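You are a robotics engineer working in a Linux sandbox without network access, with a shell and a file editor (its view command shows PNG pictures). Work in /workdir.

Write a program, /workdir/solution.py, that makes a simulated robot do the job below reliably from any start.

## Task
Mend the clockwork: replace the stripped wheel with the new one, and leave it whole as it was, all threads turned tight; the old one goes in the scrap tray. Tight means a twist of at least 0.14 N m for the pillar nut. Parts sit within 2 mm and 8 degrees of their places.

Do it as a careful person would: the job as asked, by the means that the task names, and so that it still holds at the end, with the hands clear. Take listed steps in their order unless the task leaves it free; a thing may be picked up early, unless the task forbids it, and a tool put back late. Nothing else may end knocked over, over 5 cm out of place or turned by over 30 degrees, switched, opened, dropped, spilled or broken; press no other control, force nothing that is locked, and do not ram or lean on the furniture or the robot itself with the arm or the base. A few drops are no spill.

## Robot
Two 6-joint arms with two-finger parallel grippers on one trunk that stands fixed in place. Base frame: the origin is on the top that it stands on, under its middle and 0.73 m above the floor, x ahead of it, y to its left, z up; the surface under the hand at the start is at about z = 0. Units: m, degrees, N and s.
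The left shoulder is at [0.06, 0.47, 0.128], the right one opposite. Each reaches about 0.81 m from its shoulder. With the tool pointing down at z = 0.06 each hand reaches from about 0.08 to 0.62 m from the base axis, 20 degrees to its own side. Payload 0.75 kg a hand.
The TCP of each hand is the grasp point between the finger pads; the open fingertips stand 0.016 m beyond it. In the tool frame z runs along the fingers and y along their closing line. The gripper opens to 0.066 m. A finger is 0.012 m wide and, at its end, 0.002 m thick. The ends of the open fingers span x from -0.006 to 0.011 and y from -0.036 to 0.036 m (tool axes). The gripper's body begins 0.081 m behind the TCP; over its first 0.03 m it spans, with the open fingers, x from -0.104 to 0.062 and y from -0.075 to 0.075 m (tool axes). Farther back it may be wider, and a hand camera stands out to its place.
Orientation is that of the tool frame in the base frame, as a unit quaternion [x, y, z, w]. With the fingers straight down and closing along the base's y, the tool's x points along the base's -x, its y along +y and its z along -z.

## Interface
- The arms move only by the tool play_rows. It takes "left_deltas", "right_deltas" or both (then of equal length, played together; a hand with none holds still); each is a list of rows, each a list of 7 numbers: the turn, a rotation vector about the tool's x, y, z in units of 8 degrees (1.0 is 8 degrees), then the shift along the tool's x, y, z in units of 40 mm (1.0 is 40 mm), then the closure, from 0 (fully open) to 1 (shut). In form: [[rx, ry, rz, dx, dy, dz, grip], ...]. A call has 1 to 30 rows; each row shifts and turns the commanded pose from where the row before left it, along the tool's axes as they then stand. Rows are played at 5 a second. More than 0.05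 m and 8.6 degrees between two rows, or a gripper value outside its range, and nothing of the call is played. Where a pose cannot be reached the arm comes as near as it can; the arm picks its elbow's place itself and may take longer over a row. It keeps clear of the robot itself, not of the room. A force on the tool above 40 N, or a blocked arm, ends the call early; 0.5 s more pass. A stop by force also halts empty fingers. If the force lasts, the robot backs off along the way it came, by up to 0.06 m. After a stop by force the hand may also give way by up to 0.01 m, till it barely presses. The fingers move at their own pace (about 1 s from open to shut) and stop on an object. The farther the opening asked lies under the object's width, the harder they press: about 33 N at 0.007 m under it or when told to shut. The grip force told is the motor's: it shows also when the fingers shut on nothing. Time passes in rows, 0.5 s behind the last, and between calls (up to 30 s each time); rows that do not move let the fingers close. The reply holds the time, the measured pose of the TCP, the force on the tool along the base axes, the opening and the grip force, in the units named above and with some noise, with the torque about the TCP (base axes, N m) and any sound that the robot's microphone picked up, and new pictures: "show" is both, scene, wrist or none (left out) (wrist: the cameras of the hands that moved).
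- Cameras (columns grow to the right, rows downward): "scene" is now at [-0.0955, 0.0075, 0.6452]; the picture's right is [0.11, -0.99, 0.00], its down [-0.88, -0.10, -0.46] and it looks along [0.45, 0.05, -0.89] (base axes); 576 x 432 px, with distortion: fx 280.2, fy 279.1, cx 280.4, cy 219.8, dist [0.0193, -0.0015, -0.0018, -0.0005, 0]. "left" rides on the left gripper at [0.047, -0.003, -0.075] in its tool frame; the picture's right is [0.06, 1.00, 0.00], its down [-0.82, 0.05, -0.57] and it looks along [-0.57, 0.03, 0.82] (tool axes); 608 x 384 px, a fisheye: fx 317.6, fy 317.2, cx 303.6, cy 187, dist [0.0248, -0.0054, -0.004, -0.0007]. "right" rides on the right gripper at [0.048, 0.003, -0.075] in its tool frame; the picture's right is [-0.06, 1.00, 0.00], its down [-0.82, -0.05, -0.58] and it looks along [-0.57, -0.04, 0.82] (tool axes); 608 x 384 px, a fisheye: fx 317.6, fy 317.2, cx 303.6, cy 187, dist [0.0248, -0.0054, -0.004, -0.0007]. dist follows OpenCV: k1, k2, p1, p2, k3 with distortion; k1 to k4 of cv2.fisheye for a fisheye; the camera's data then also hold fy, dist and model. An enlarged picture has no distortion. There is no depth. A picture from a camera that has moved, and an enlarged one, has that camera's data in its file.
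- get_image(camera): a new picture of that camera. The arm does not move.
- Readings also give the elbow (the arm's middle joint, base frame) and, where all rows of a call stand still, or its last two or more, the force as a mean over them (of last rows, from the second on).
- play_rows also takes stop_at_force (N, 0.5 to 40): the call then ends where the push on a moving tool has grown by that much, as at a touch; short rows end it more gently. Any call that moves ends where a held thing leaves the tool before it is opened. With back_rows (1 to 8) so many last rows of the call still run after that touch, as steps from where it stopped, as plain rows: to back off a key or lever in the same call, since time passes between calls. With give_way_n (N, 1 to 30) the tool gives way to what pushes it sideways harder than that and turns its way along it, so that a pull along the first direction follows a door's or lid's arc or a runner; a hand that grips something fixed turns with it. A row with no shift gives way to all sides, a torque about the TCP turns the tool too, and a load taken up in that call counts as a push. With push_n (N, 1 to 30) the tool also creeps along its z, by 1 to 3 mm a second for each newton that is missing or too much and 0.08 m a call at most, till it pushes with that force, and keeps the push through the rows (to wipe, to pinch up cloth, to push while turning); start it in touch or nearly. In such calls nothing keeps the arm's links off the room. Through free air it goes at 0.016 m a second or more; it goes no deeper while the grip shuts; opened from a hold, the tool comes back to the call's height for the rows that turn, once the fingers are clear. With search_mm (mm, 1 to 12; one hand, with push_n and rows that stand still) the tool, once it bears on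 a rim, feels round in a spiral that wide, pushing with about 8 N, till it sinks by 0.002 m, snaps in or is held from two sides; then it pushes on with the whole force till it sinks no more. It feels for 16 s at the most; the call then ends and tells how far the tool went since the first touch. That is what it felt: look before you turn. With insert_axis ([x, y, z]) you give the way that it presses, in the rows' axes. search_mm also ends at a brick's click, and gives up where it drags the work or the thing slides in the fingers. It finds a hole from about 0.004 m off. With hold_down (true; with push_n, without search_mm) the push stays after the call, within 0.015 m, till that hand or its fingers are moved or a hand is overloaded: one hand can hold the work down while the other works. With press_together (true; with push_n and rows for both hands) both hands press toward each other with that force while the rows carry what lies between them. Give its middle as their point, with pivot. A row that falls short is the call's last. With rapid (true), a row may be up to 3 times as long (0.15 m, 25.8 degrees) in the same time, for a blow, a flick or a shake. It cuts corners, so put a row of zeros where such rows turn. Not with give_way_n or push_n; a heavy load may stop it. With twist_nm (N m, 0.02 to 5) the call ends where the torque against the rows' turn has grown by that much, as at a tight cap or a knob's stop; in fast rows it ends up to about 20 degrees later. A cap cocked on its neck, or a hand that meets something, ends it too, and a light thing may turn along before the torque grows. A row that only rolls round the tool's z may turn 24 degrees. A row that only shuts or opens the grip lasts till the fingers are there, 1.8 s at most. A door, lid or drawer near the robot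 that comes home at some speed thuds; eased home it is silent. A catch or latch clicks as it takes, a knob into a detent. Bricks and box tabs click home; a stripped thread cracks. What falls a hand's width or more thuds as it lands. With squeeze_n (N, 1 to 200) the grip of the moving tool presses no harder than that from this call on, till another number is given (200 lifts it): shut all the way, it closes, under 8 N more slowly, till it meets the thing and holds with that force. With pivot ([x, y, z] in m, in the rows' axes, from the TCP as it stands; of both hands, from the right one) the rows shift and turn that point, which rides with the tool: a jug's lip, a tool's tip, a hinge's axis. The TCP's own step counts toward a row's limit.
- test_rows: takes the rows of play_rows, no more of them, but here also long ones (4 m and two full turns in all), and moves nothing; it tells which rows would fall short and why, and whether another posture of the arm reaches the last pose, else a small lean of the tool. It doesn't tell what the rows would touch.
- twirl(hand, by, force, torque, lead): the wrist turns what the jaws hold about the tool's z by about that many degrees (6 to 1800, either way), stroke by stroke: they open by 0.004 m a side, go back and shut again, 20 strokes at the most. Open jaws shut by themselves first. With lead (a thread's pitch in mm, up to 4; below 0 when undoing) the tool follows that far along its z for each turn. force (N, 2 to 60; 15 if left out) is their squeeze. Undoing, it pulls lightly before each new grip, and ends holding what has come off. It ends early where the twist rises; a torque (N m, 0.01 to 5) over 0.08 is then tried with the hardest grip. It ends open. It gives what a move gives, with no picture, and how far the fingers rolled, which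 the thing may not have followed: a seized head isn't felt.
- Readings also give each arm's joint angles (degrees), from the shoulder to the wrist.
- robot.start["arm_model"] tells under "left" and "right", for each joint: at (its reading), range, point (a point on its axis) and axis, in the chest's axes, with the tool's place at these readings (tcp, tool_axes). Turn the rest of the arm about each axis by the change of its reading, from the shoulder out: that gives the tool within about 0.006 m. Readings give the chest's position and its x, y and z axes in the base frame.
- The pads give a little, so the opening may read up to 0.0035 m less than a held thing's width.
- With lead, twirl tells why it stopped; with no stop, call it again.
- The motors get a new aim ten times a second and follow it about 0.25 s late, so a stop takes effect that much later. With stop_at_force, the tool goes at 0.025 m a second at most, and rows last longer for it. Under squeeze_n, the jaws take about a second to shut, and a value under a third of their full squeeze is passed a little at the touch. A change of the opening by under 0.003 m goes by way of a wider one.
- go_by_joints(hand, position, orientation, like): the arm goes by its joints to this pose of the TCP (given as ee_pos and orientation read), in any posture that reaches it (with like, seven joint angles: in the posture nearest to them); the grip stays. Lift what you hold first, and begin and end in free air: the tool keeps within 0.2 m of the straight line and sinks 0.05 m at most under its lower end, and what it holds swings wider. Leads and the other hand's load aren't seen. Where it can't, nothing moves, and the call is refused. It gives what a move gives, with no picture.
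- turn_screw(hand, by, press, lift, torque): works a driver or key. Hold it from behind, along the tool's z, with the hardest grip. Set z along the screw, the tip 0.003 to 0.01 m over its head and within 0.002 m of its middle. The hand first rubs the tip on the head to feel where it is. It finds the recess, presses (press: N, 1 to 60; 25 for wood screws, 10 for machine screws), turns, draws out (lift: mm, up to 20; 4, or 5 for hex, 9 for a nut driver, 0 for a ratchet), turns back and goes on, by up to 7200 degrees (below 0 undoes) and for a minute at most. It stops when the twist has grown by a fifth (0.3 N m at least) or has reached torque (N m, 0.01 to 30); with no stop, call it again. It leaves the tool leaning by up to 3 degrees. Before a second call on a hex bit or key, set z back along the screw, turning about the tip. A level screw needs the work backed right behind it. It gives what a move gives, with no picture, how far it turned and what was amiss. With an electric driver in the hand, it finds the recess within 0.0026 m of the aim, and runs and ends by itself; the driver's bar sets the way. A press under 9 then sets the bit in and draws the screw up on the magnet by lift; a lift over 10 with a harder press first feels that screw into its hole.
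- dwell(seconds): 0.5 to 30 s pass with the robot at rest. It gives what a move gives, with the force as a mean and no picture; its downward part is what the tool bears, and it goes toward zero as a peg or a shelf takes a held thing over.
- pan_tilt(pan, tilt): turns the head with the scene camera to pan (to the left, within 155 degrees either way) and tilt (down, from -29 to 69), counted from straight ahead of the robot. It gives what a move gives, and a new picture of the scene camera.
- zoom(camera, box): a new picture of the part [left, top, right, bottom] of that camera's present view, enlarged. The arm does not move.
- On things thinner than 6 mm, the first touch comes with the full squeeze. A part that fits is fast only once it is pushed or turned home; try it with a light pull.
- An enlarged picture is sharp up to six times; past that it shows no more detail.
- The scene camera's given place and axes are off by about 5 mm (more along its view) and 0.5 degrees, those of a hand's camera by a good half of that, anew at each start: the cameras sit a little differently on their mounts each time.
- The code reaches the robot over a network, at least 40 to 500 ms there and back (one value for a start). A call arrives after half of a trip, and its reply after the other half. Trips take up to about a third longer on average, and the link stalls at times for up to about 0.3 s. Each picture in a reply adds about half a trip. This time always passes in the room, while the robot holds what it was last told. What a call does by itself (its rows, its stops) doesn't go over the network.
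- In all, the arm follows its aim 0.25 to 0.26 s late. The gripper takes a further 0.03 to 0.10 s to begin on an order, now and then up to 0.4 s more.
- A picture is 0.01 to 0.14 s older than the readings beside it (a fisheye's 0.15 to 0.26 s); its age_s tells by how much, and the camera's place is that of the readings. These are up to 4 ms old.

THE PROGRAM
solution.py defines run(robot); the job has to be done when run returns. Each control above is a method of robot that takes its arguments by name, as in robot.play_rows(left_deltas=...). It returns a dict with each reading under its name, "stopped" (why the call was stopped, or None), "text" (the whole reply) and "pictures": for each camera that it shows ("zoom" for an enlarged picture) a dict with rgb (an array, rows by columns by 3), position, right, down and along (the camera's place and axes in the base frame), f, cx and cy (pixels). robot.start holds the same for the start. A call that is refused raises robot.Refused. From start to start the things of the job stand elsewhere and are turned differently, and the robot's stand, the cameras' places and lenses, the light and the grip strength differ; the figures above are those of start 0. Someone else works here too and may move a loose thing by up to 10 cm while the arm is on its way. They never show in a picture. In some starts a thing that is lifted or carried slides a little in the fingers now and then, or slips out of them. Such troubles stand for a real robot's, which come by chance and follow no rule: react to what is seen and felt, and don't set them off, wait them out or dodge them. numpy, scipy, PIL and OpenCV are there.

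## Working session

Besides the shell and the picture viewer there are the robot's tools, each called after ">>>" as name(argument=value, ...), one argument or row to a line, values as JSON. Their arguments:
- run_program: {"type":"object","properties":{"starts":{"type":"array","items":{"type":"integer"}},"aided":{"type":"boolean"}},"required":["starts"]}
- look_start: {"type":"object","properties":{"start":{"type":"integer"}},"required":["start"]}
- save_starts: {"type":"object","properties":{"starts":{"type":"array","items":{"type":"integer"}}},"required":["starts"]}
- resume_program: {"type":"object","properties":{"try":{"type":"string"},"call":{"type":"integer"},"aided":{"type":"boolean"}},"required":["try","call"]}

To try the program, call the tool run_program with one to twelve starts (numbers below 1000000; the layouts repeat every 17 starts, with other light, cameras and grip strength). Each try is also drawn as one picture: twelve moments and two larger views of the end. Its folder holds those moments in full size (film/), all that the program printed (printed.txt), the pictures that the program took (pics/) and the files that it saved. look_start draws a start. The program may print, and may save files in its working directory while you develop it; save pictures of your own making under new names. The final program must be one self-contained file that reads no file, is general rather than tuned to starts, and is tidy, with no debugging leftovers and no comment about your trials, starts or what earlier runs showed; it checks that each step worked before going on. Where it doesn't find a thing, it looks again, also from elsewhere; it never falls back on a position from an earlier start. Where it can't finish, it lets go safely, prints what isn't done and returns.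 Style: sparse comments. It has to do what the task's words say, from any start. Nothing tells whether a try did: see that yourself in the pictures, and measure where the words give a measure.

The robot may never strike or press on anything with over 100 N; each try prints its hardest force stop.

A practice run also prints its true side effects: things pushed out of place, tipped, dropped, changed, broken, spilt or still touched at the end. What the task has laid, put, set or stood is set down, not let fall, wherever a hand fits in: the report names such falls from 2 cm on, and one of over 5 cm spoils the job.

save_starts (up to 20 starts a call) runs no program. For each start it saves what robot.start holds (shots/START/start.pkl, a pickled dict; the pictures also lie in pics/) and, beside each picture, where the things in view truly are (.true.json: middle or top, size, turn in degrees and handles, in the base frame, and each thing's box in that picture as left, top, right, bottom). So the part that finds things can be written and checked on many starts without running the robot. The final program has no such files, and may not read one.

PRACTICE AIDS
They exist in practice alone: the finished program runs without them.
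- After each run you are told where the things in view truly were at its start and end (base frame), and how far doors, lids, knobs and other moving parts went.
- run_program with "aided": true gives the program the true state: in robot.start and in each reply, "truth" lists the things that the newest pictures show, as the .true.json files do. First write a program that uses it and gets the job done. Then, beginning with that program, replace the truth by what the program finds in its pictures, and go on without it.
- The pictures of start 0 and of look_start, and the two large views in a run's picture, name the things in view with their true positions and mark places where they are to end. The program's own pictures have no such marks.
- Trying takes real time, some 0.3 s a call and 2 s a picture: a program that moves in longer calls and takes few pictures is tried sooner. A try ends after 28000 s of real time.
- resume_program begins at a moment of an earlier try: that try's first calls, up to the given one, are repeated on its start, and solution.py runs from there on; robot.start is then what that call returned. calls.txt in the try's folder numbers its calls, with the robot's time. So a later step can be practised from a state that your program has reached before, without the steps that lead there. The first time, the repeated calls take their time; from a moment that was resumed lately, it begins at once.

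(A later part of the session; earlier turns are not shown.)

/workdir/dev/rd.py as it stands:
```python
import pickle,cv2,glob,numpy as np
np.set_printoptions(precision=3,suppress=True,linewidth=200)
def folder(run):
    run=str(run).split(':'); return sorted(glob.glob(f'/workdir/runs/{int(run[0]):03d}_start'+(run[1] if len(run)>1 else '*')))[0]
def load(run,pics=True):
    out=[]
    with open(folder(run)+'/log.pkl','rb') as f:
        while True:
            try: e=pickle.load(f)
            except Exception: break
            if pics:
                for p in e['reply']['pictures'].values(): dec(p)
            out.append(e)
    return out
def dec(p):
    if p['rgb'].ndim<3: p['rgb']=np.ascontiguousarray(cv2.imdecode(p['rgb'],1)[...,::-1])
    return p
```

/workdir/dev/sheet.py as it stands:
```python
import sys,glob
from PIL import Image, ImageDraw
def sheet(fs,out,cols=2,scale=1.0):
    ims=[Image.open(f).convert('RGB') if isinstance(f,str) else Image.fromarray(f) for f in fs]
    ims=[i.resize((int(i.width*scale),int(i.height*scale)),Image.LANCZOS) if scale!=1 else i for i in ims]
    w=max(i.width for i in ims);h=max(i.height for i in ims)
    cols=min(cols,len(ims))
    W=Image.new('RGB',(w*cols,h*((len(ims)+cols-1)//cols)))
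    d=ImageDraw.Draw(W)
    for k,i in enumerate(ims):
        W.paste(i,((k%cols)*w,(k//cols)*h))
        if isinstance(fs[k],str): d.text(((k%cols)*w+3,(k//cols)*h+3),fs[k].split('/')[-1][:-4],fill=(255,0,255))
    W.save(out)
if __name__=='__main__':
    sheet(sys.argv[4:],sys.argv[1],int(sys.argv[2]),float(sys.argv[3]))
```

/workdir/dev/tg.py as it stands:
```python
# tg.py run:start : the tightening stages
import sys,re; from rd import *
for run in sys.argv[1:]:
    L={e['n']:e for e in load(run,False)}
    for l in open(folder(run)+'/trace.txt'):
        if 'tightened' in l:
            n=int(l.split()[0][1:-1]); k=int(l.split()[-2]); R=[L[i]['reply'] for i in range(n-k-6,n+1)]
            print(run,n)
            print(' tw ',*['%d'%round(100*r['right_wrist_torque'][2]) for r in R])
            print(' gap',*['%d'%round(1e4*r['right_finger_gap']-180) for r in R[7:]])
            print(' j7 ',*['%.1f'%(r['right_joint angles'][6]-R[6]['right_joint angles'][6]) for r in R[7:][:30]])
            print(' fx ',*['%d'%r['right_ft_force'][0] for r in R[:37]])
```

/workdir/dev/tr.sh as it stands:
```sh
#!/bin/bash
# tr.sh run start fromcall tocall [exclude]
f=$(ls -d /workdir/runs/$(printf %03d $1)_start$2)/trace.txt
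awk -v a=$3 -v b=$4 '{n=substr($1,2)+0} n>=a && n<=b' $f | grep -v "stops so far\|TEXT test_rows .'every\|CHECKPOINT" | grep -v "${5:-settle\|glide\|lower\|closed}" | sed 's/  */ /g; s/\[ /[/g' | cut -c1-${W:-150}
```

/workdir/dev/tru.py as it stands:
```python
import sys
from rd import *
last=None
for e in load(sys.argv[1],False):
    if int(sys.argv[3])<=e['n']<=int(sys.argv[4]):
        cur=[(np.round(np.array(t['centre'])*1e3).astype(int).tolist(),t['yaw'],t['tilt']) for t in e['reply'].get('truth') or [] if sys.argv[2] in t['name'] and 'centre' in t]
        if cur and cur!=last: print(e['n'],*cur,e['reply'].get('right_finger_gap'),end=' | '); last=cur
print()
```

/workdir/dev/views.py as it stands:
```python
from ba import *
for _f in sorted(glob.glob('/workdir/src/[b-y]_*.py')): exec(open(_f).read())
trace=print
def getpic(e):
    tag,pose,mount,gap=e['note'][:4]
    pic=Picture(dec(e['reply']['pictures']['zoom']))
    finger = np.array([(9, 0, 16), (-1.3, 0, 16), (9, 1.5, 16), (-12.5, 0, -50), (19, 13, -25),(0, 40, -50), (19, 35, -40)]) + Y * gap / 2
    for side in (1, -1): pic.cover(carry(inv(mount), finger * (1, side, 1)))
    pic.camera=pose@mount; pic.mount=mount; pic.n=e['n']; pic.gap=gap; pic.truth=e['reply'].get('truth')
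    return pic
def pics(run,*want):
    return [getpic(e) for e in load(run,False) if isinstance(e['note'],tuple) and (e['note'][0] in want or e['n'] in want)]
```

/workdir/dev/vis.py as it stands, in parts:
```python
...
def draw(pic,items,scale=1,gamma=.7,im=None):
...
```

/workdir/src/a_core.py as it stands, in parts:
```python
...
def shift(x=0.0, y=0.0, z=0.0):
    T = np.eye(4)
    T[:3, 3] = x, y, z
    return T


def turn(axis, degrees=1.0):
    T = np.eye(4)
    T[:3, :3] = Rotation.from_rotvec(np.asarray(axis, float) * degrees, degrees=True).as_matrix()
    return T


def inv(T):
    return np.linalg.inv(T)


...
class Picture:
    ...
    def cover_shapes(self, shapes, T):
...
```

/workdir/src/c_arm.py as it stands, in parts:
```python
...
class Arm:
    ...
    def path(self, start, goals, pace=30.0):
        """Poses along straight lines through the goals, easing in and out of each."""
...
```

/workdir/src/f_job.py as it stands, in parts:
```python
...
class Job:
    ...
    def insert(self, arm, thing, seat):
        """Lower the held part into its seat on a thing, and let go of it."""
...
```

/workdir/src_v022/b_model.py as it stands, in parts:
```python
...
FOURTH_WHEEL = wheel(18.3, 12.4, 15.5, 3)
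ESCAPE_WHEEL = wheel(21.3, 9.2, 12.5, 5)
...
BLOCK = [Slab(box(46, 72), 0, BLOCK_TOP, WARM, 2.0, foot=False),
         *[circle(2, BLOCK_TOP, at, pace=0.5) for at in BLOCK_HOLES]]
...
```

View /workdir/runs/024_start47/film.png

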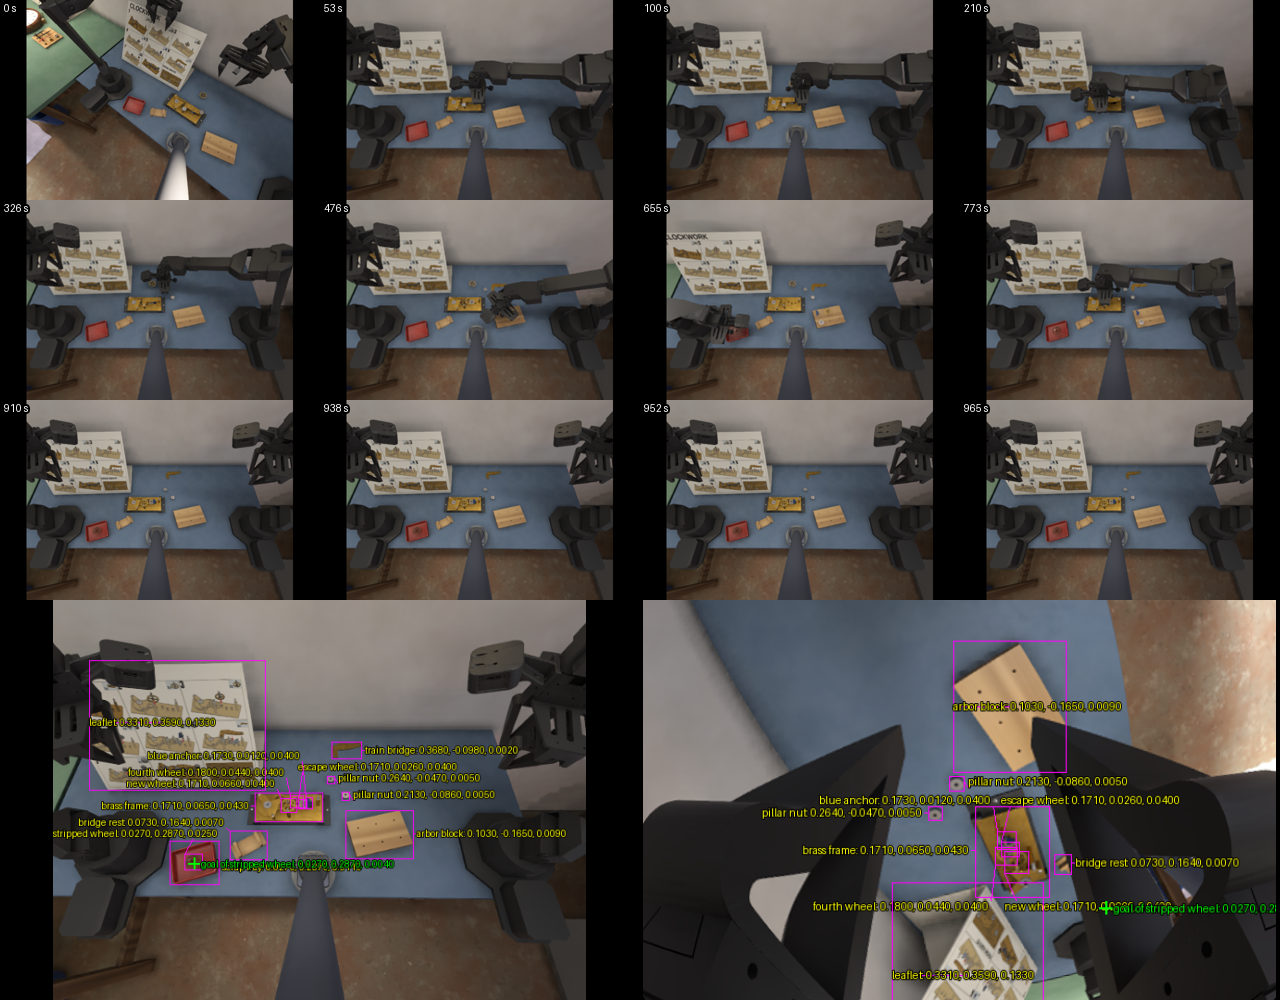

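```bash
cd /workdir/dev && W=130 ./tr.sh 24 47 212 226 "glide\|TRUE\|settle"; python3 - <<'EOF'
from rd import *
for e in load('24:47',False):
    if 216<=e['n']<=225 and e['name']=='play_rows': r=e['reply']; print(e['n'],r['right_ee_pos'],r['right_ft_force'],[(t['foot_top_z'][0],t['tilt']) for t in r.get('truth') or [] if t['name'] in('train bridge','brass frame')])
EOF
python3 tg.py 24:48 | head -3; W=135 ./tr.sh 24 49 668 724 "glide\|settle\|rest\|TRUE [pas]"
```

```text
[216] fix 0.68 [-0.22 -0.1 0.05 -0.11 -0.09 0.15]
[217] closed bridge 24.20
[220] held bridge 0.71 [-0.12 -0.09 0.16 -0.12 0.1 -0.13] 0.71 [-0.14 -0.09 0.2 -0.23 0.08 -0.12] 24.20
[220] fix 0.67 [0.47 0.26 -0.12 -0.22 0.36 0.12]
[220] free by 1.27
[221] lower [0.05 -0.35 0.3 0.06 -0.52 -0.27] 2.50 1.60 8.30
[222] lower [0.04 -0.55 0.3 0.05 -0.53 -0.28] 2.50 -0.00 9.70
[223] lower [-0.06 -0.6 0.31 -0.11 -0.52 -0.27] 3.50 0.01 10.40
[225] TROUBLE the bridge does not come free
217 [0.177, 0.0495, 0.0682] [2.1, 5.3, 4.7] [(0.055, 1), (0.016, 0)]
218 [0.1766, 0.0491, 0.0692] [0.0, 1.8, -6.1] [(0.056, 1), (0.016, 0)]
219 [0.1766, 0.0491, 0.0696] [0.5, 3.0, -5.7] [(0.056, 1), (0.016, 0)]
221 [0.1766, 0.0496, 0.068] [1.7, 7.5, 8.3] [(0.055, 1), (0.016, 0)]
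222 [0.1766, 0.0498, 0.068] [-0.1, 7.5, 9.7] [(0.055, 1), (0.016, 0)]
223 [0.1767, 0.0498, 0.068] [0.9, 7.0, 10.4] [(0.055, 1), (0.016, 0)]
224 [0.1767, 0.0498, 0.068] [0.7, 3.1, 1.1] [(0.055, 1), (0.016, 0)]
225 [0.1761, 0.0499, 0.0679] [0.3, 3.1, 0.1] [(0.055, 1), (0.016, 0)]
24:48 738
 tw  9 15 12 9 11 7 10 9 20 17 20 25 26 22 20 27 28 27 27 31 31 30 30 28 31 28 30 29 32 23 28 26 27 23 28 23 25 28 22
 gap 6 6 6 6 6 6 6 6 6 6 6 6 6 6 6 6 6 9 9 9 9 9 9 9 9 9 9 9 9 9 9 9
[668] held bridge 0.78 [-0.46 0.08 -0.59 -0.08 -2.19 -0.51] 0.79 [-0.49 0.09 -0.65 -0.06 -2.6 -0.52] 24.40
[669] easiest 0 [119.52 -53.8 72.52] 89.88 2.32 52.18
[671] held bridge 0.55 [0.02 -0. -0.13 0. -0.43 0.03] 0.56 [-0. -0.01 -0.11 0.03 -0.55 0.02] 24.40
[671] fix 0.62 [0.08 -0.07 0.42 0.28 -0.28 0.02]
[674] held bridge 0.55 [-0.03 0.01 0.02 -0.02 -0.19 -0.03] 0.55 [-0.03 0.01 0.03 -0.06 -0.11 -0.03] 24.40
[674] fix 0.61 [-0.13 0.25 -0.07 -0.06 -0.07 -0.06]
[681] lower [0.13 0.28 -13.34 0.21 0.37 0.11] 2.50 3.05 2.80
[682] lower [0.11 -0.03 -10.84 0.22 0.38 0.13] 2.50 2.49 2.80
[683] lower [-0.04 -0.43 -7.14 0.21 0.38 0.06] 2.50 3.70 2.60
[684] lower [-0.05 -0.63 -5.45 0.21 0.39 0.07] 2.50 1.69 2.90
[685] lower [0.05 -0.44 -4.14 0.21 0.39 0.08] 2.50 1.31 3.50
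[686] lower [0.1 -0.18 -2.09 0.05 0.4 0.02] 2.50 2.06 5.70
[687] lower [0.1 -0.38 -1.99 0.05 0.4 0.02] 2.50 0.10 7.20
[687] inserted bridge 1.99
[687] TRUE train bridge [112. -74. 61.] [55. 66.] -90.00 5
[690] held bridge 0.40 [-0.21 0.34 0.11 -0.06 1.33 -0.33] 0.59 [0.14 -0.03 1.69 -0.05 4.91 0.14] 24.40
[690] fix 0.59 [0.38 0.65 0.16 -0.04 0.16 0.11]
[697] lower [-0.07 0.68 -13.75 0.45 0.36 0.06] 2.50 2.75 3.10
[698] lower [0.21 0.23 -12.4 0.29 0.36 0.08] 2.50 1.35 2.70
[699] lower [0.11 0.17 -10.15 0.45 0.36 0.08] 2.50 2.25 3.20
[700] lower [-0.05 0.13 -7.69 0.29 0.37 0.02] 2.50 2.45 2.80
[701] lower [-0.06 0.21 -4.8 0.61 0.37 0.03] 2.50 2.89 2.30
[702] lower [0.01 -0.69 -2.9 0.29 0.38 0.05] 2.50 1.90 3.80
[703] lower [-0. -0.59 -2.4 0.29 0.39 0.05] 2.50 0.49 6.70
[704] lower [-0.1 -0.49 -2.1 0.29 0.39 0.05] 3.50 0.30 8.10
[704] inserted bridge 2.10
[704] TRUE train bridge [112. -74. 61.] [55. 66.] -90.00 5
[706] held bridge 0.26 [0.2 0.2 0.13 -0.01 0.62 -0.29] 0.51 [0.24 -0.04 1.66 -0.17 4.86 0.09] 24.40
[706] fix 0.61 [0.04 -0.08 -0.29 0.01 -0.03 -0.06]
[710] lower [0.14 0.22 -14.24 -0.48 0.23 -0.01] 2.50 2.94 2.20
[711] lower [0.14 -0.25 -12.24 -0.81 0.26 -0.15] 2.50 1.99 3.70
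[712] lower [-0.09 -0.66 -10.24 -0.81 0.26 -0.14] 2.50 2.00 2.50
[713] lower [-0. -0.52 -8.59 -0.64 0.27 -0.13] 2.50 1.65 2.30
[714] lower [-0.34 -0.58 -6.65 -0.81 0.28 -0.11] 2.50 1.94 3.50
[715] lower [-0.07 -0.27 -4.65 -1.05 0.36 -0.01] 2.50 2.00 3.70
[716] lower [0.01 -0.5 -2.75 -1.13 0.3 0. ] 2.50 1.90 4.30
[717] lower [0.19 -0.76 -1.4 -1.29 0.3 0.01] 2.50 1.35 5.70
[718] lower [0.09 -1.24 -1.07 -1.54 0.23 0.01] 2.50 0.33 8.30
[718] inserted bridge 1.07
[718] TRUE train bridge [112. -74. 61.] [54. 67.] -90.00 6
[723] fix 0.56 [-0.06 -0.14 -0.04 0.05 0.24 0.06]
[723] see bridge 0.62 [-0.31 -0.17 -0.18 -5.6 1.3 0.02] [114.78 -36.77 55.22] 5.75 0.09
[723] heights [-0.2 1.64 3.61 5.41 0.59 7.06]
[723] TROUBLE the bridge does not sit in its place
[723] TRUE new wheel [121. -36. 40.] [19. 61.] 90.00 0
[723] TRUE fourth wheel [130. -56. 40.] [19. 60.] -90.00 0
[723] TRUE escape wheel [121. -74. 40.] [19. 61.] -90.00 1
[723] TRUE blue anchor [123. -88. 40.] [19. 61.] -91.00 4
[723] TRUE train bridge [112. -74. 61.] [54. 67.] -90.00 6
```

```bash
cd /workdir/dev && python3 tru.py 24:49 "anchor" 625 905 | cut -c1-1700; W=135 ./tr.sh 24 49 636 650 "glide\|rest\|TRUE"; echo; grep -h " off \[" ../runs/02[34]_*/trace.txt | awk '{print $(NF-1)}' | sort -n | tail -22 | tr '\n' ' '
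```

```text
625 ([122, -89, 62], -91.0, 1) 0.0038 | 626 ([122, -89, 58], -90.0, 1) 0.0038 | 628 ([124, -89, 53], -91.0, 1) 0.0038 | 629 ([123, -88, 53], -91.0, 1) 0.0038 | 633 ([122, -89, 53], -91.0, 1) 0.0038 | 634 ([123, -90, 53], -91.0, 1) 0.0038 | 637 ([123, -89, 53], -91.0, 1) 0.0038 | 638 ([123, -88, 52], -91.0, 1) 0.0038 | 639 ([123, -89, 49], -91.0, 1) 0.0038 | 640 ([123, -89, 46], -91.0, 1) 0.0038 | 641 ([123, -88, 43], -91.0, 1) 0.0038 | 642 ([123, -88, 41], -91.0, 1) 0.0038 | 643 ([123, -88, 40], -91.0, 1) 0.0038 | 646 ([123, -88, 40], -91.0, 4) 0.0197 | 686 ([123, -88, 40], -91.0, 3) 0.0244 | 717 ([123, -88, 40], -91.0, 4) 0.0244 | 745 ([123, -88, 40], -91.0, 3) 0.0244 | 766 ([123, -88, 40], -91.0, 5) 0.0244 | 767 ([123, -88, 40], -91.0, 4) 0.0244 | 824 ([123, -88, 40], -91.0, 3) 0.0244 | 843 ([123, -88, 40], -91.0, 4) 0.0244 | 871 ([123, -88, 40], -91.0, 3) 0.0244 | 893 ([123, -88, 40], -91.0, 2) 0.0244 | 894 ([123, -88, 40], -91.0, 3) 0.0244 | 895 ([123, -89, 40], -91.0, 1) 0.0244 | 
[636] settle [-0.53 0.75 0.06 0.33 0.63 0.08] 0.92 [0.6 -1.67 0.52 -0.03 -0.46 0.36] -0.20
[637] settle [-0.1 0.54 0.25 0.22 0.43 -0.28] 0.55 [0.6 -1.67 0.52 -0.05 -0.47 0.47] 0.30
[638] lower [0.03 -0.34 -11.17 0.12 0.48 -0.27] 2.50 1.49 3.60
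[639] lower [0.15 0.13 -8.55 0.22 0.43 -0.25] 2.50 2.62 2.50
[640] lower [0.11 -0.18 -5.86 0.22 0.45 -0.24] 2.50 2.69 2.50
[641] lower [0.28 -0.38 -2.96 0.22 0.45 -0.22] 2.50 2.90 2.30
[642] lower [0.14 -0.49 -0.66 0.23 0.46 -0.2 ] 2.50 2.30 2.90
[643] lower [0.22 -0.39 0.54 0.23 0.47 -0.2 ] 2.50 1.20 7.10
[644] lower [0.16 -0.6 0.64 0.08 0.41 -0.19] 2.50 0.10 10.80
[644] inserted anchor -0.64
[649] fix 0.59 [0.01 -0.2 -0.15 -0.11 -0.11 0.06]
[649] see anchor 0.77 [-0.29 0.05 -0.24 -3.13 0.5 -0.15] [117.89 -94.59 18.96] 3.17 -0.03
[649] off [-0.29 0.05 -0.24] 3.17 -0.17
[649] === STEP 18 put_back bridge
[650] easiest 0 [231.56 -228.78 14.79] 89.90 0.52 12.10

0.76 0.76 0.77 0.78 0.79 0.80 0.83 0.85 0.85 0.88 0.90 0.90 0.91 0.92 0.98 1.01 1.02 1.03 1.09 1.13 1.29 3.17 
```

```bash
cd /workdir/dev && W=125 ./tr.sh 24 62 410 458 "glide\|rest\|settle"; echo; W=125 ./tr.sh 24 50 296 335 "glide\|rest\|settle\|lower"
```

```text
[410] held fourth wheel 0.57 [0.02 0.02 -0.05 -0.04 0. 0.33] 0.59 [-0.02 0.03 -0.82 -0.04 -0.69 0.28] 3.60
[410] === STEP 13 put_away fourth wheel
[411] easiest 0 [60.92 -165.24 46.68] 90.07 0.90 44.45
[413] held fourth wheel 0.66 [0.1 0.01 0.01 0.01 0.02 -0.23] 0.66 [0.09 0.01 0.13 -0. 0.06 -0.24] 3.60
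[413] see block 0.84 [0.85 0.69 -0.81 -0.01 -0.05 0.09] [109.69 -191.85 0.16] 0.14 36.42
[418] held fourth wheel 0.64 [-0.08 -0.02 -0.03 -0.02 -0.13 0.34] 0.64 [-0.11 -0.01 -0.32 -0.03 -0.41 0.33] 3.60
[418] see block 0.59 [-0.03 -0.14 0.28 -0.11 -0.13 0.45] [109.66 -191.99 0.44] 0.30 36.88
[423] lower [0.3 0.85 -10.25 -0.15 -0.19 -0.42] 2.50 2.48 1.00
[424] lower [0.4 1.25 -8.97 -0.15 -0.2 -0.59] 2.50 1.28 6.40
[425] lower [0.73 0.04 -8.82 -0.47 -0.2 -0.59] 2.50 0.15 12.20
[425] inserted fourth wheel 8.82
[425] TRUE new wheel [100. -130. 29.] [8. 50.] -90.00 0
[425] TRUE fourth wheel [61. -160. 38.] [17. 59.] -89.00 1
[425] TRUE escape wheel [119. -237. 29.] [8. 50.] -90.00 1
[425] TRUE stripped wheel [171. 65. 40.] [19. 61.] -90.00 0
[427] held fourth wheel 0.63 [0.57 0. -0.29 -0.03 1.01 0.03] 0.64 [0.71 0.02 -0.36 -0.06 1.25 0.01] 3.60
[427] see block 0.61 [-0.56 -0.14 2.08 -0.05 0.07 -0.29] [109.09 -192.13 2.52] 0.28 36.59
[433] lower [0.33 1.8 -8.68 0.23 0.46 -0.19] 2.50 3.83 3.60
[434] lower [0.55 2. -7.11 0.39 0.45 -0.19] 2.50 1.57 6.80
[435] lower [0.54 1.81 -7.03 0.56 0.45 -0.19] 2.50 0.07 8.60
[435] inserted fourth wheel 7.03
[435] TRUE new wheel [100. -130. 29.] [8. 50.] -90.00 0
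[435] TRUE fourth wheel [60. -161. 38.] [17. 59.] -90.00 1
[435] TRUE escape wheel [119. -237. 29.] [8. 50.] -90.00 1
[435] TRUE stripped wheel [171. 65. 40.] [19. 61.] -90.00 0
[437] held fourth wheel 0.66 [0.13 0.01 -0.07 -0.02 0.23 -0.02] 0.66 [0.17 0.01 -0.11 -0.03 0.29 -0.04] 3.60
[437] see block 0.65 [-0.14 -0.33 1.45 -0.04 0.05 -0.1 ] [108.95 -192.45 3.97] 0.28 36.49
[440] lower [0.43 2.08 -8.19 0.33 0.91 0.27] 2.50 4.45 1.70
[441] lower [0.46 0.47 -6.16 0.01 0.91 0.01] 2.50 2.02 2.20
[442] lower [0.37 0.06 -5.84 -0.15 0.9 -0.16] 2.50 0.33 9.40
[442] inserted fourth wheel 5.84
[442] TRUE new wheel [100. -130. 29.] [8. 50.] -90.00 0
[442] TRUE fourth wheel [60. -160. 38.] [18. 59.] -90.00 1
[442] TRUE escape wheel [119. -237. 29.] [8. 50.] -90.00 1
[442] TRUE stripped wheel [171. 65. 40.] [19. 61.] -90.00 0
[444] held fourth wheel 0.66 [0.04 0.01 -0.04 0. 0.07 -0.05] 0.66 [0.05 0.01 -0.12 0.01 0.03 -0.06] 3.60
[444] see block 0.65 [-0.2 0.28 0.83 -0.02 0.02 0.06] [108.74 -192.17 4.8 ] 0.29 36.55
[448] lower [0.07 -0.18 -10.52 -0.66 0.36 -0.05] 2.50 2.50 2.60
[449] lower [-0.01 -0.08 -8.53 -0.66 0.36 -0.06] 2.50 1.99 3.10
[450] lower [-0.03 -0.03 -6.44 -0.59 0.43 -0.07] 2.50 2.08 2.90
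[451] lower [-0.05 -0.08 -4.04 -0.67 0.51 -0.08] 2.50 2.40 4.70
[452] lower [-0.68 -0.03 -1.27 -0.58 0.58 -0.17] 2.50 2.77 3.00
[453] lower [-0.55 0.07 1.72 -0.58 0.58 -0.18] 2.50 3.00 2.90
[454] lower [-0.53 -0.13 2.91 -0.58 0.57 -0.19] 2.50 1.18 3.40
[455] lower [-0.41 0.17 4.3 -0.58 0.56 -0.19] 2.50 1.39 4.10
[455] inserted fourth wheel -4.30
[455] TRUE new wheel [100. -130. 29.] [8. 50.] -90.00 0
[455] TRUE fourth wheel [61. -159. 29.] [8. 50.] -90.00 1
[455] TRUE escape wheel [119. -237. 29.] [8. 50.] -90.00 1
[455] TRUE stripped wheel [171. 65. 40.] [19. 61.] -90.00 0
[457] held fourth wheel 0.65 [0.02 -0.01 -0.01 0.02 0.05 0.19] 0.65 [0.03 -0.02 -0. 0.03 0.08 0.2 ] 3.60
[457] see block 0.63 [-0.23 -0.36 -0.42 0.01 -0.03 0.08] [108.52 -192.53 4.37] 0.30 36.63

[296] easiest 0 [295.18 -285.17 49.02] 90.24 0.38 45.42
[298] held escape wheel 0.61 [0.05 -0.08 -0.06 0.06 -0.05 0.61] 0.61 [-0.06 -0.13 -0.97 0.21 -1.04 0.66] 3.40
[298] see block 0.82 [-0.8 -0.47 0.1 -0.06 0.05 -0.09] [246.53 -312.68 0.34] 0.36 -36.87
[304] held escape wheel 0.60 [-0.02 0.07 -0.2 -0.07 -0.14 -0.29] 0.62 [0.08 0.09 -0.74 -0.1 -0.42 -0.33] 3.40
[304] see block 0.70 [0.19 0.41 0.11 -0.09 0.07 -0.01] [246.72 -312.28 0.45] 0.47 -36.88
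[308] inserted escape wheel 9.76
[308] TRUE new wheel [35. -94. 21.] [0. 41.] -121.00 0
[308] TRUE fourth wheel [181. -56. 40.] [19. 60.] -90.00 0
[308] TRUE escape wheel [291. -292. 38.] [18. 59.] -90.00 1
[308] TRUE stripped wheel [171. -35. 40.] [19. 61.] -90.00 0
[310] held escape wheel 0.61 [0.03 0.04 -0.16 -0.05 -0.07 -0.08] 0.62 [0.08 0.07 -0.75 -0.1 -0.5 -0.06] 3.40
[310] see block 0.70 [-0.15 0.02 0.21 -0.08 0.08 0.03] [246.57 -312.25 0.66] 0.58 -36.85
[316] inserted escape wheel 9.61
[316] TRUE new wheel [35. -94. 21.] [0. 41.] -121.00 0
[316] TRUE fourth wheel [181. -56. 40.] [19. 60.] -90.00 0
[316] TRUE escape wheel [291. -292. 38.] [18. 59.] -90.00 1
[316] TRUE stripped wheel [171. -35. 40.] [19. 61.] -90.00 0
[318] held escape wheel 0.61 [0.03 0.03 -0.14 -0.05 -0.04 0.02] 0.61 [0.07 0.05 -0.63 -0.1 -0.39 0.03] 3.40
[318] see block 0.68 [0.29 0.08 0.06 -0.06 0.09 -0.02] [246.87 -312.17 0.72] 0.68 -36.86
[323] inserted escape wheel 9.86
[323] TRUE new wheel [35. -94. 21.] [0. 41.] -121.00 0
[323] TRUE fourth wheel [181. -56. 40.] [19. 60.] -90.00 0
[323] TRUE escape wheel [291. -293. 38.] [18. 59.] -90.00 1
[323] TRUE stripped wheel [171. -35. 40.] [19. 61.] -90.00 0
[325] held escape wheel 0.61 [0.01 -0.01 -0.13 -0.01 -0.08 0. ] 0.61 [0.06 -0. -0.59 -0.02 -0.4 0.03] 3.40
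[325] see block 0.71 [-0.06 -0.05 0.12 -0.04 0.07 0.03] [246.81 -312.22 0.84] 0.76 -36.83
```

```bash
cd /workdir/dev && cat vis.py | head -20; cat > /tmp/v.py <<'EOF'
import sys; sys.path.insert(0,'/workdir/dev')
from views import *
from vis import draw
ims=[]
for run,ns in (('24:62',(413,418,444)),('24:50',(298,304,325))):
    L={e['n']:e for e in load(run,False)}; tr=open(folder(run)+'/trace.txt').read().split('\n')
    for n in ns:
        e=L[n]; p=getpic(e); l=[l for l in tr if l.startswith('[%d] see block'%n)][0]
        at=np.array(l.split('[')[3].split(']')[0].split(),float); T=shift(*at)@turn(Z,float(l.split()[-1]))
        sh=FOURTH_WHEEL if '62' in run else ESCAPE_WHEEL
        H=inv(p.mount)@e['note'][5]; p.cover_shapes(sh,H)
        im=draw(p,[(BLOCK,inv(p.camera)@T)]); ims.append(cv2.resize(im,(520,520),interpolation=cv2.INTER_AREA)); print(p.size)
cv2.imwrite('/workdir/pics/a.png',np.vstack([np.hstack(ims[:3]),np.hstack(ims[3:])])[...,::-1])
EOF
python3 /tmp/v.py
```

```text
import sys; sys.path.insert(0,'/workdir/src')
from rd import *
from a_core import *
from sheet import sheet
def undist(p,f=330,size=(700,520)):
    K=np.array([[p['f'],0,p['cx']],[0,p['fy'],p['cy']],[0,0,1]]); N=np.array([[f,0,size[0]/2],[0,f,size[1]/2],[0,0,1]])
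    m1,m2=cv2.fisheye.initUndistortRectifyMap(K,np.array(p['dist']),np.eye(3),N,size,cv2.CV_32FC1)
    return {**p,'rgb':cv2.remap(p['rgb'],m1,m2,cv2.INTER_CUBIC),'f':f,'cx':size[0]/2,'cy':size[1]/2}
def toolpose(r,h):
    T=shift(*np.array(r[h+'_ee_pos'])*1e3); T[:3,:3]=Rotation.from_quat(r[h+'_orientation']).as_matrix(); return T
def draw(pic,items,scale=1,gamma=.7,im=None):
    if im is None:
        im=(255*(pic.rgb/255)**gamma).clip(0,255).astype('uint8')
        im=cv2.resize(im,None,fx=scale,fy=scale,interpolation=cv2.INTER_CUBIC)
    for it in items:
        shapes,T=it[:2]
        rows,px,n=pic.outline(shapes,T)
        if not len(rows): continue
        o,s=pic.steps_near(px,n,rows[:,9],3); m=(s*np.exp(-.5*(o/1.2)**2)).max(1)
        for (u,v),k in zip((px+.5)*scale-.5,m):
[608 608]
[608 608]
[608 608]
[608 608]
[608 608]
[608 608]
```

View /workdir/pics/a.png

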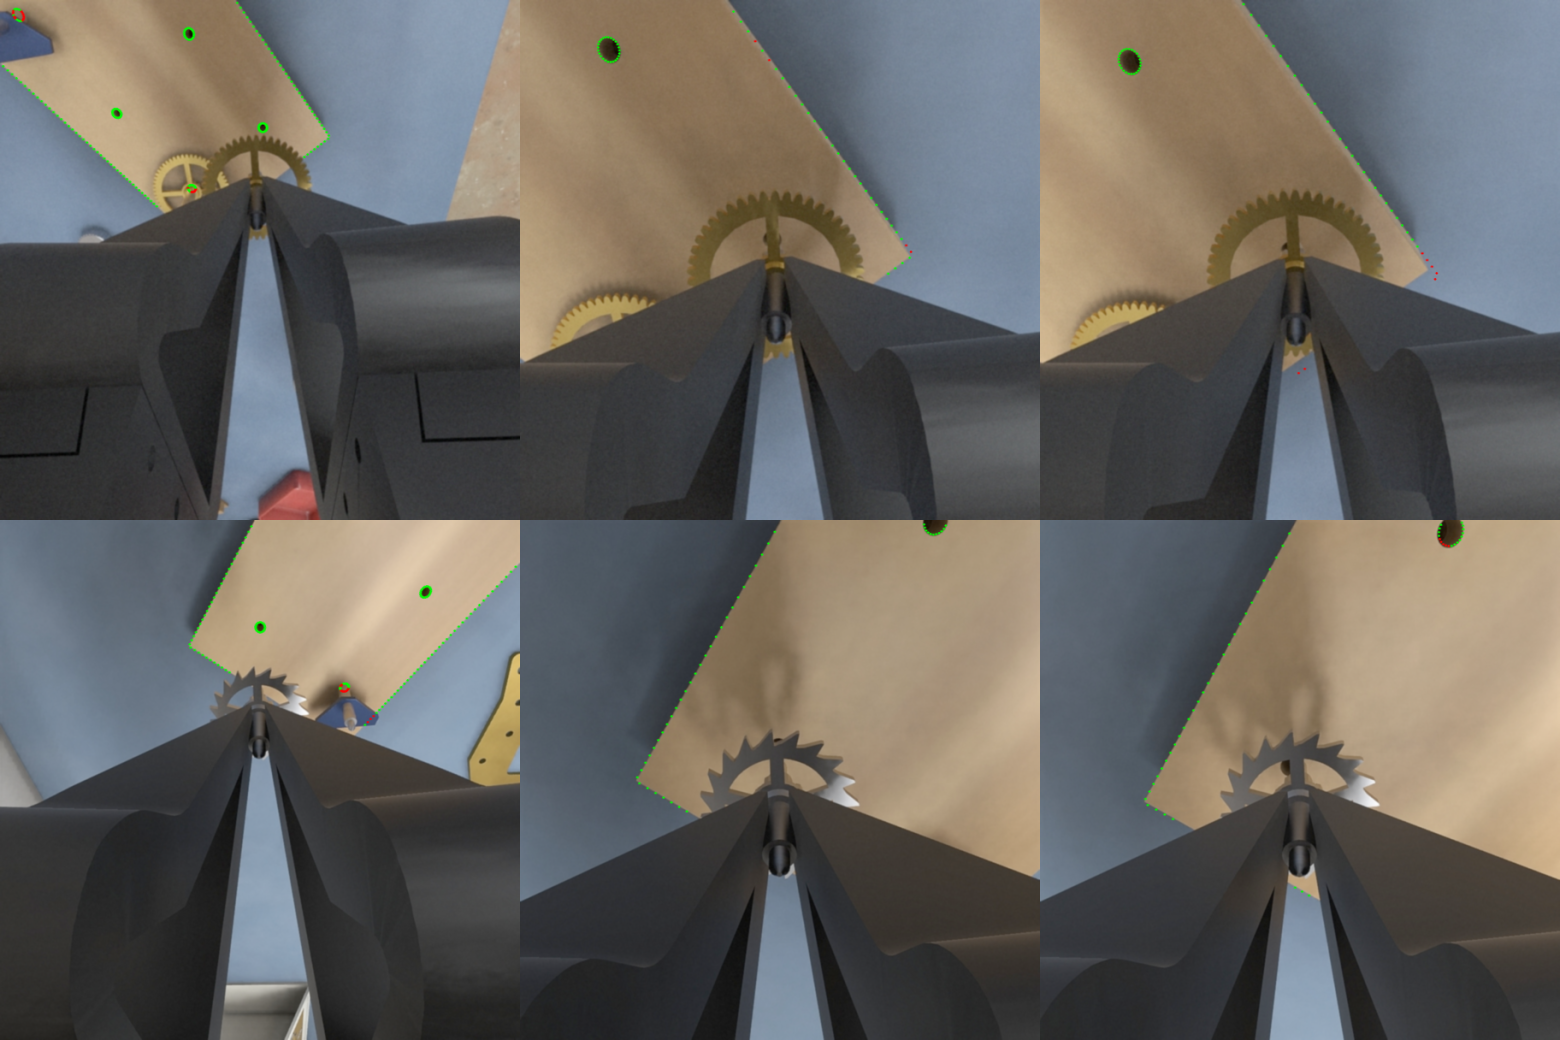

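```bash
cd /workdir/dev && cat > en.py <<'EOF'
# sideways miss at entry and when seated, per insertion
import sys,re,glob,numpy as np
out={}
for f in sorted(sum([glob.glob('/workdir/runs/%s_*/trace.txt'%a) for a in sys.argv[1:]],[])):
    low=[];step=''
    for l in open(f):
        if '=== STEP' in l: step=l.split()[4]
        if ' lower ' in l: low.append(np.array(l.split('[')[2].split(']')[0].split(),float))
        elif 'inserted' in l:
            name=l.split()[2]; lo=float(l.split()[-1]); ent=5.9 if 'nut' in l else 13 if 'bridge' in l else 9.9
            m=min(low,key=lambda m:abs(-m[2]-ent)); kind=('block' if step=='put_away' else 'frame')+' '+('nut' if 'nut' in l else 'bridge' if 'bridge' in l else 'arbor')
            out.setdefault(kind,[]).append((f.split('start')[1].split('/')[0],name,m[0],m[1],low[-1][0],low[-1][1],lo))
            low=[]
        else: low=[]
for k,v in out.items():
    ok=np.array([x[2:] for x in v if x[-1]<3.1]); print(k,len(ok),'entry',ok[:,:2].mean(0).round(2),ok[:,:2].std(0).round(2),ok[:,1].min(),ok[:,1].max(),'seated',ok[:,2:4].mean(0).round(2),ok[:,2:4].std(0).round(2))
    print('   fails',*['%s %s (%.1f %.1f)'%x[:4] for x in v if x[-1]>=3.1])
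EOF
python3 en.py 021 023 024; python3 tru.py 24:62 "arbor block" 0 700; W=125 ./tr.sh 24 54 170 190 "glide\|rest\|TRUE"
```

```text
block arbor 48 entry [0.02 0.03] [0.56 0.53] -1.1 1.29 seated [-0.05 -0.34] [0.37 0.49]
   fails 41 fourth (-0.3 1.5) 50 escape (1.2 1.1) 50 escape (1.2 0.6) 50 escape (0.8 0.6) 62 fourth (0.3 0.8) 62 fourth (0.3 1.8) 62 fourth (0.4 2.1) 62 fourth (0.2 -1.8)
frame arbor 61 entry [0.11 0.38] [0.42 0.52] -1.17 1.56 seated [ 0.01 -0.04] [0.21 0.26]
   fails 35 anchor (-0.2 -1.9)
frame bridge 22 entry [ 0.01 -0.07] [0.29 0.5 ] -1.36 0.64 seated [-0.   -0.42] [0.28 0.45]
   fails 41 bridge (-0.5 -0.8)
frame nut 28 entry [-0.04 -0.2 ] [0.36 0.56] -1.18 1.14 seated [-0.05 -0.27] [0.28 0.37]
   fails
0 ([110, -183, 9], -53.0, 0) 0.0659 | 386 ([110, -183, 9], -54.0, 0) 0.0036 | 456 ([109, -184, 9], -53.0, 0) 0.0036 | 493 ([109, -186, 9], -52.0, 0) 0.0036 | 577 ([109, -186, 9], -51.0, 0) 0.0036 | 661 ([109, -188, 9], -51.0, 0) 0.0036 | 663 ([109, -188, 9], -52.0, 0) 0.0036 | 699 ([109, -188, 9], -51.0, 0) 0.0036 | 
[170] settle [-0.05 0.36 0.57 0.04 0.22 0.38] 0.36 [-0.46 0.82 -0.49 0.6 0.42 -0.32] 1.10
[171] closed near nut 18.20
[172] wound 315 17.70 -0.09 3.60 63.73 [(-151.0, 0.061), (46.0, 0.0)]
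[176] settle [27.56 -3.62 -5.41 0.24 -1.49 -2.84] 27.79 [-0.46 0.82 -0.49 0.6 0.42 -0.32] -2.90
[177] settle [27.64 -2.68 -4.41 0.41 -1.48 -2.35] 27.77 [-0.7 0.82 -0.49 0.36 0.46 -0.28] -1.00
[178] settle [27.41 -2.39 -4.4 0.33 -1.4 -2.35] 27.52 [-0.94 0.82 -0.49 0.12 0.47 -0.25] -1.00
[179] settle [27.38 -2.61 -4.09 0.25 -1.32 -2.18] 27.50 [-1.18 0.82 -0.49 -0.12 0.45 -0.29] 2.50
[180] settle [26.78 -2.7 -5.08 0.23 -1.16 -2.83] 26.91 [-1.42 0.82 -0.49 -0.36 0.36 -0.14] 0.40
[181] settle [27.35 -2.75 -3.98 0.07 -1.17 -2.5 ] 27.48 [-1.66 0.82 -0.49 -0.6 0.45 -0.11] -0.10
[182] settle [26.43 -3.07 -5.06 -0.01 -0.93 -1.93] 26.61 [-1.9 0.82 -0.49 -0.84 0.4 -0.27] 1.80
[183] settle [26.26 -2.7 -5.23 0.13 -0.76 -2.99] 26.40 [-2.14 0.82 -0.49 -1.07 0.37 -0.14] 0.70
[184] settle [24.74 -2.99 -7.19 0.12 -0.44 -2.51] 24.92 [-2.38 0.82 -0.49 -1.19 0.26 -0.17] 2.60
[185] settle [23.12 -4.61 -8.4 -0.3 -0.38 -2.68] 23.57 [-2.62 0.82 -0.49 -1.31 0.3 -0.1 ] 2.40
[186] settle [21.36 -4.99 -10.78 -0.22 -0.29 -1.96] 21.93 [-2.86 0.82 -0.43 -1.41 0.28 -0.21] 1.20
[186] TROUBLE something is in the way of the right hand
```

```bash
cd /workdir/dev && python3 - <<'EOF'
from rd import *
for e in load('24:54',False):
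    if 163<=e['n']<=178 and e['name']=='play_rows': r=e['reply']; print(e['n'],r['time'],len(e['args']['right_deltas']),np.array(r['right_ee_pos'])*1e3,r['right_joint angles'],r['right_ft_force'],r['right_finger_gap'])
EOF
cat > sw.py <<'EOF'
# miss after each swing back
import sys,glob,numpy as np
for f in sorted(sum([glob.glob('/workdir/runs/%s_*/trace.txt'%a) for a in sys.argv[1:]],[])):
    L=[l for l in open(f) if 'TEXT' not in l]; A=[]
    for a,b in zip(L,L[1:]):
        if ' wound ' in a and ' settle ' in b: m=np.array(b.split('[')[2].split(']')[0].split(),float); A.append((np.hypot(*m[:2]),-m[2]))
    A=np.array(A); print(f.split('/')[-2],len(A),'aside',np.sort(A[:,0])[[len(A)//2,-3,-2,-1]].round(1),'up',np.sort(A[:,1])[[0,len(A)//2,-1]].round(1),[l.split('ends')[1].strip() for l in L if 'stroke ends' in l][:2])
EOF
python3 sw.py 023 024
```

```text
163 273.4 14 [140.9  14.3  81.2] [81.1, 29.6, 0.0, 75.6, -1.5, 74.3, -151.3] [1.6, 7.6, 4.7] 0.0177
164 274.5 1 [140.6  14.7  81.2] [81.1, 29.6, 0.0, 75.7, -1.3, 74.2, -151.6] [0.1, 1.8, -0.9] 0.0317
165 275.8 3 [140.8  12.2  82. ] [81.1, 29.5, 0.0, 75.6, -1.5, 74.9, -151.6] [0.2, -0.1, -4.7] 0.0317
166 277.1 3 [141.1  10.   83.6] [81.1, 29.4, 0.0, 75.4, -1.6, 75.8, -151.7] [0.9, -0.1, -3.8] 0.0317
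167 280.8 15 [139.5  13.3  87.7] [81.3, 29.2, 0.0, 74.9, -1.5, 75.7, 162.7] [1.1, 9.2, 0.0] 0.0317
168 282.1 3 [143.4  14.4  87.3] [80.8, 29.2, 0.0, 75.0, -1.4, 75.0, 163.1] [0.7, 4.9, 0.8] 0.0317
169 283.4 3 [144.3  14.1  84.5] [80.8, 29.2, 0.0, 75.6, -1.6, 74.3, 163.1] [-0.3, 3.7, 2.5] 0.0317
170 284.5 2 [144.2  13.6  80.5] [80.8, 29.5, 0.0, 75.9, -1.6, 74.0, 163.5] [-0.4, -5.3, 1.1] 0.0317
171 286.0 1 [144.2  13.7  80.4] [80.7, 29.6, 0.0, 75.9, -1.6, 74.0, 163.5] [-0.2, -1.7, 1.1] 0.0182
172 289.5 14 [141.3  14.8  80.9] [81.1, 29.8, 0.0, 75.3, -1.5, 74.6, -151.0] [1.4, 10.2, 3.6] 0.0177
173 290.6 1 [140.9  14.9  80.4] [81.1, 29.8, 0.0, 75.4, -1.4, 74.4, -151.6] [0.7, 8.5, 0.9] 0.0317
174 291.9 3 [140.3  12.6  81.6] [81.0, 29.7, 0.0, 75.4, -1.2, 75.1, -152.1] [0.5, 3.5, -3.0] 0.0317
175 293.3 3 [140.3  10.4  82.7] [81.1, 29.5, 0.0, 75.4, -1.4, 75.8, -152.1] [0.9, 3.7, -3.9] 0.0317
176 296.9 15 [117.2  17.5  87. ] [83.3, 29.4, 0.0, 74.7, 0.0, 75.6, 162.4] [-6.4, 5.8, -2.9] 0.0306
177 299.3 8 [117.1  16.6  86. ] [83.3, 29.4, 0.0, 74.9, 0.0, 75.6, 162.9] [-8.2, -4.3, -1.0] 0.0306
178 301.6 8 [117.3  16.3  86. ] [83.3, 29.3, 0.0, 75.1, -0.1, 75.4, 162.9] [-8.3, -5.1, -1.0] 0.0304
023_start40 35 aside [5.2 8.3 8.8 9.3] up [-3.1  5.3  7.8] ['[-82, 242]', '[-78, 158]']
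023_start41 29 aside [3.7 4.9 5.3 6.1] up [-1.4  5.2  8.5] ['[-86, 238]', '[-82, 242]']
023_start42 29 aside [3.  5.1 7.  7.7] up [-2.   5.1  8.4] ['[-90, 234]', '[-86, 242]']
023_start43 30 aside [3.  5.3 6.4 7. ] up [-1.4  5.4  7.9] ['[-90, 234]', '[-86, 242]']
024_start44 40 aside [5.3 7.7 7.9 8.1] up [-1.2  4.3  8.4] ['[-82, 246]', '[-78, 106]']
024_start46 29 aside [3.4 6.7 8.2 8.5] up [-2.1  5.1 11.3] ['[-90, 238]', '[-82, 242]']
024_start47 14 aside [3.6 4.1 5.5 8.2] up [-1.8  4.9  9.8] ['[-86, 238]', '[-82, 246]']
024_start48 28 aside [3.1 7.1 7.3 8.8] up [-1.   6.   7.6] ['[-94, 234]', '[-86, 242]']
024_start49 38 aside [3.9 6.4 7.2 7.5] up [-1.4  5.2  6.7] ['[-82, 242]', '[-78, 134]']
024_start50 29 aside [3.3 6.6 6.7 6.9] up [-1.6  5.   7.7] ['[-90, 234]', '[-86, 242]']
024_start54 28 aside [ 3.4  6.7  9.8 27.8] up [-2.1  5.5  8.2] ['[-90, 238]', '[-82, 242]']
024_start62 30 aside [3.6 7.  7.7 8.3] up [-2.8  5.7  9.5] ['[-86, 238]', '[-82, 242]']
```

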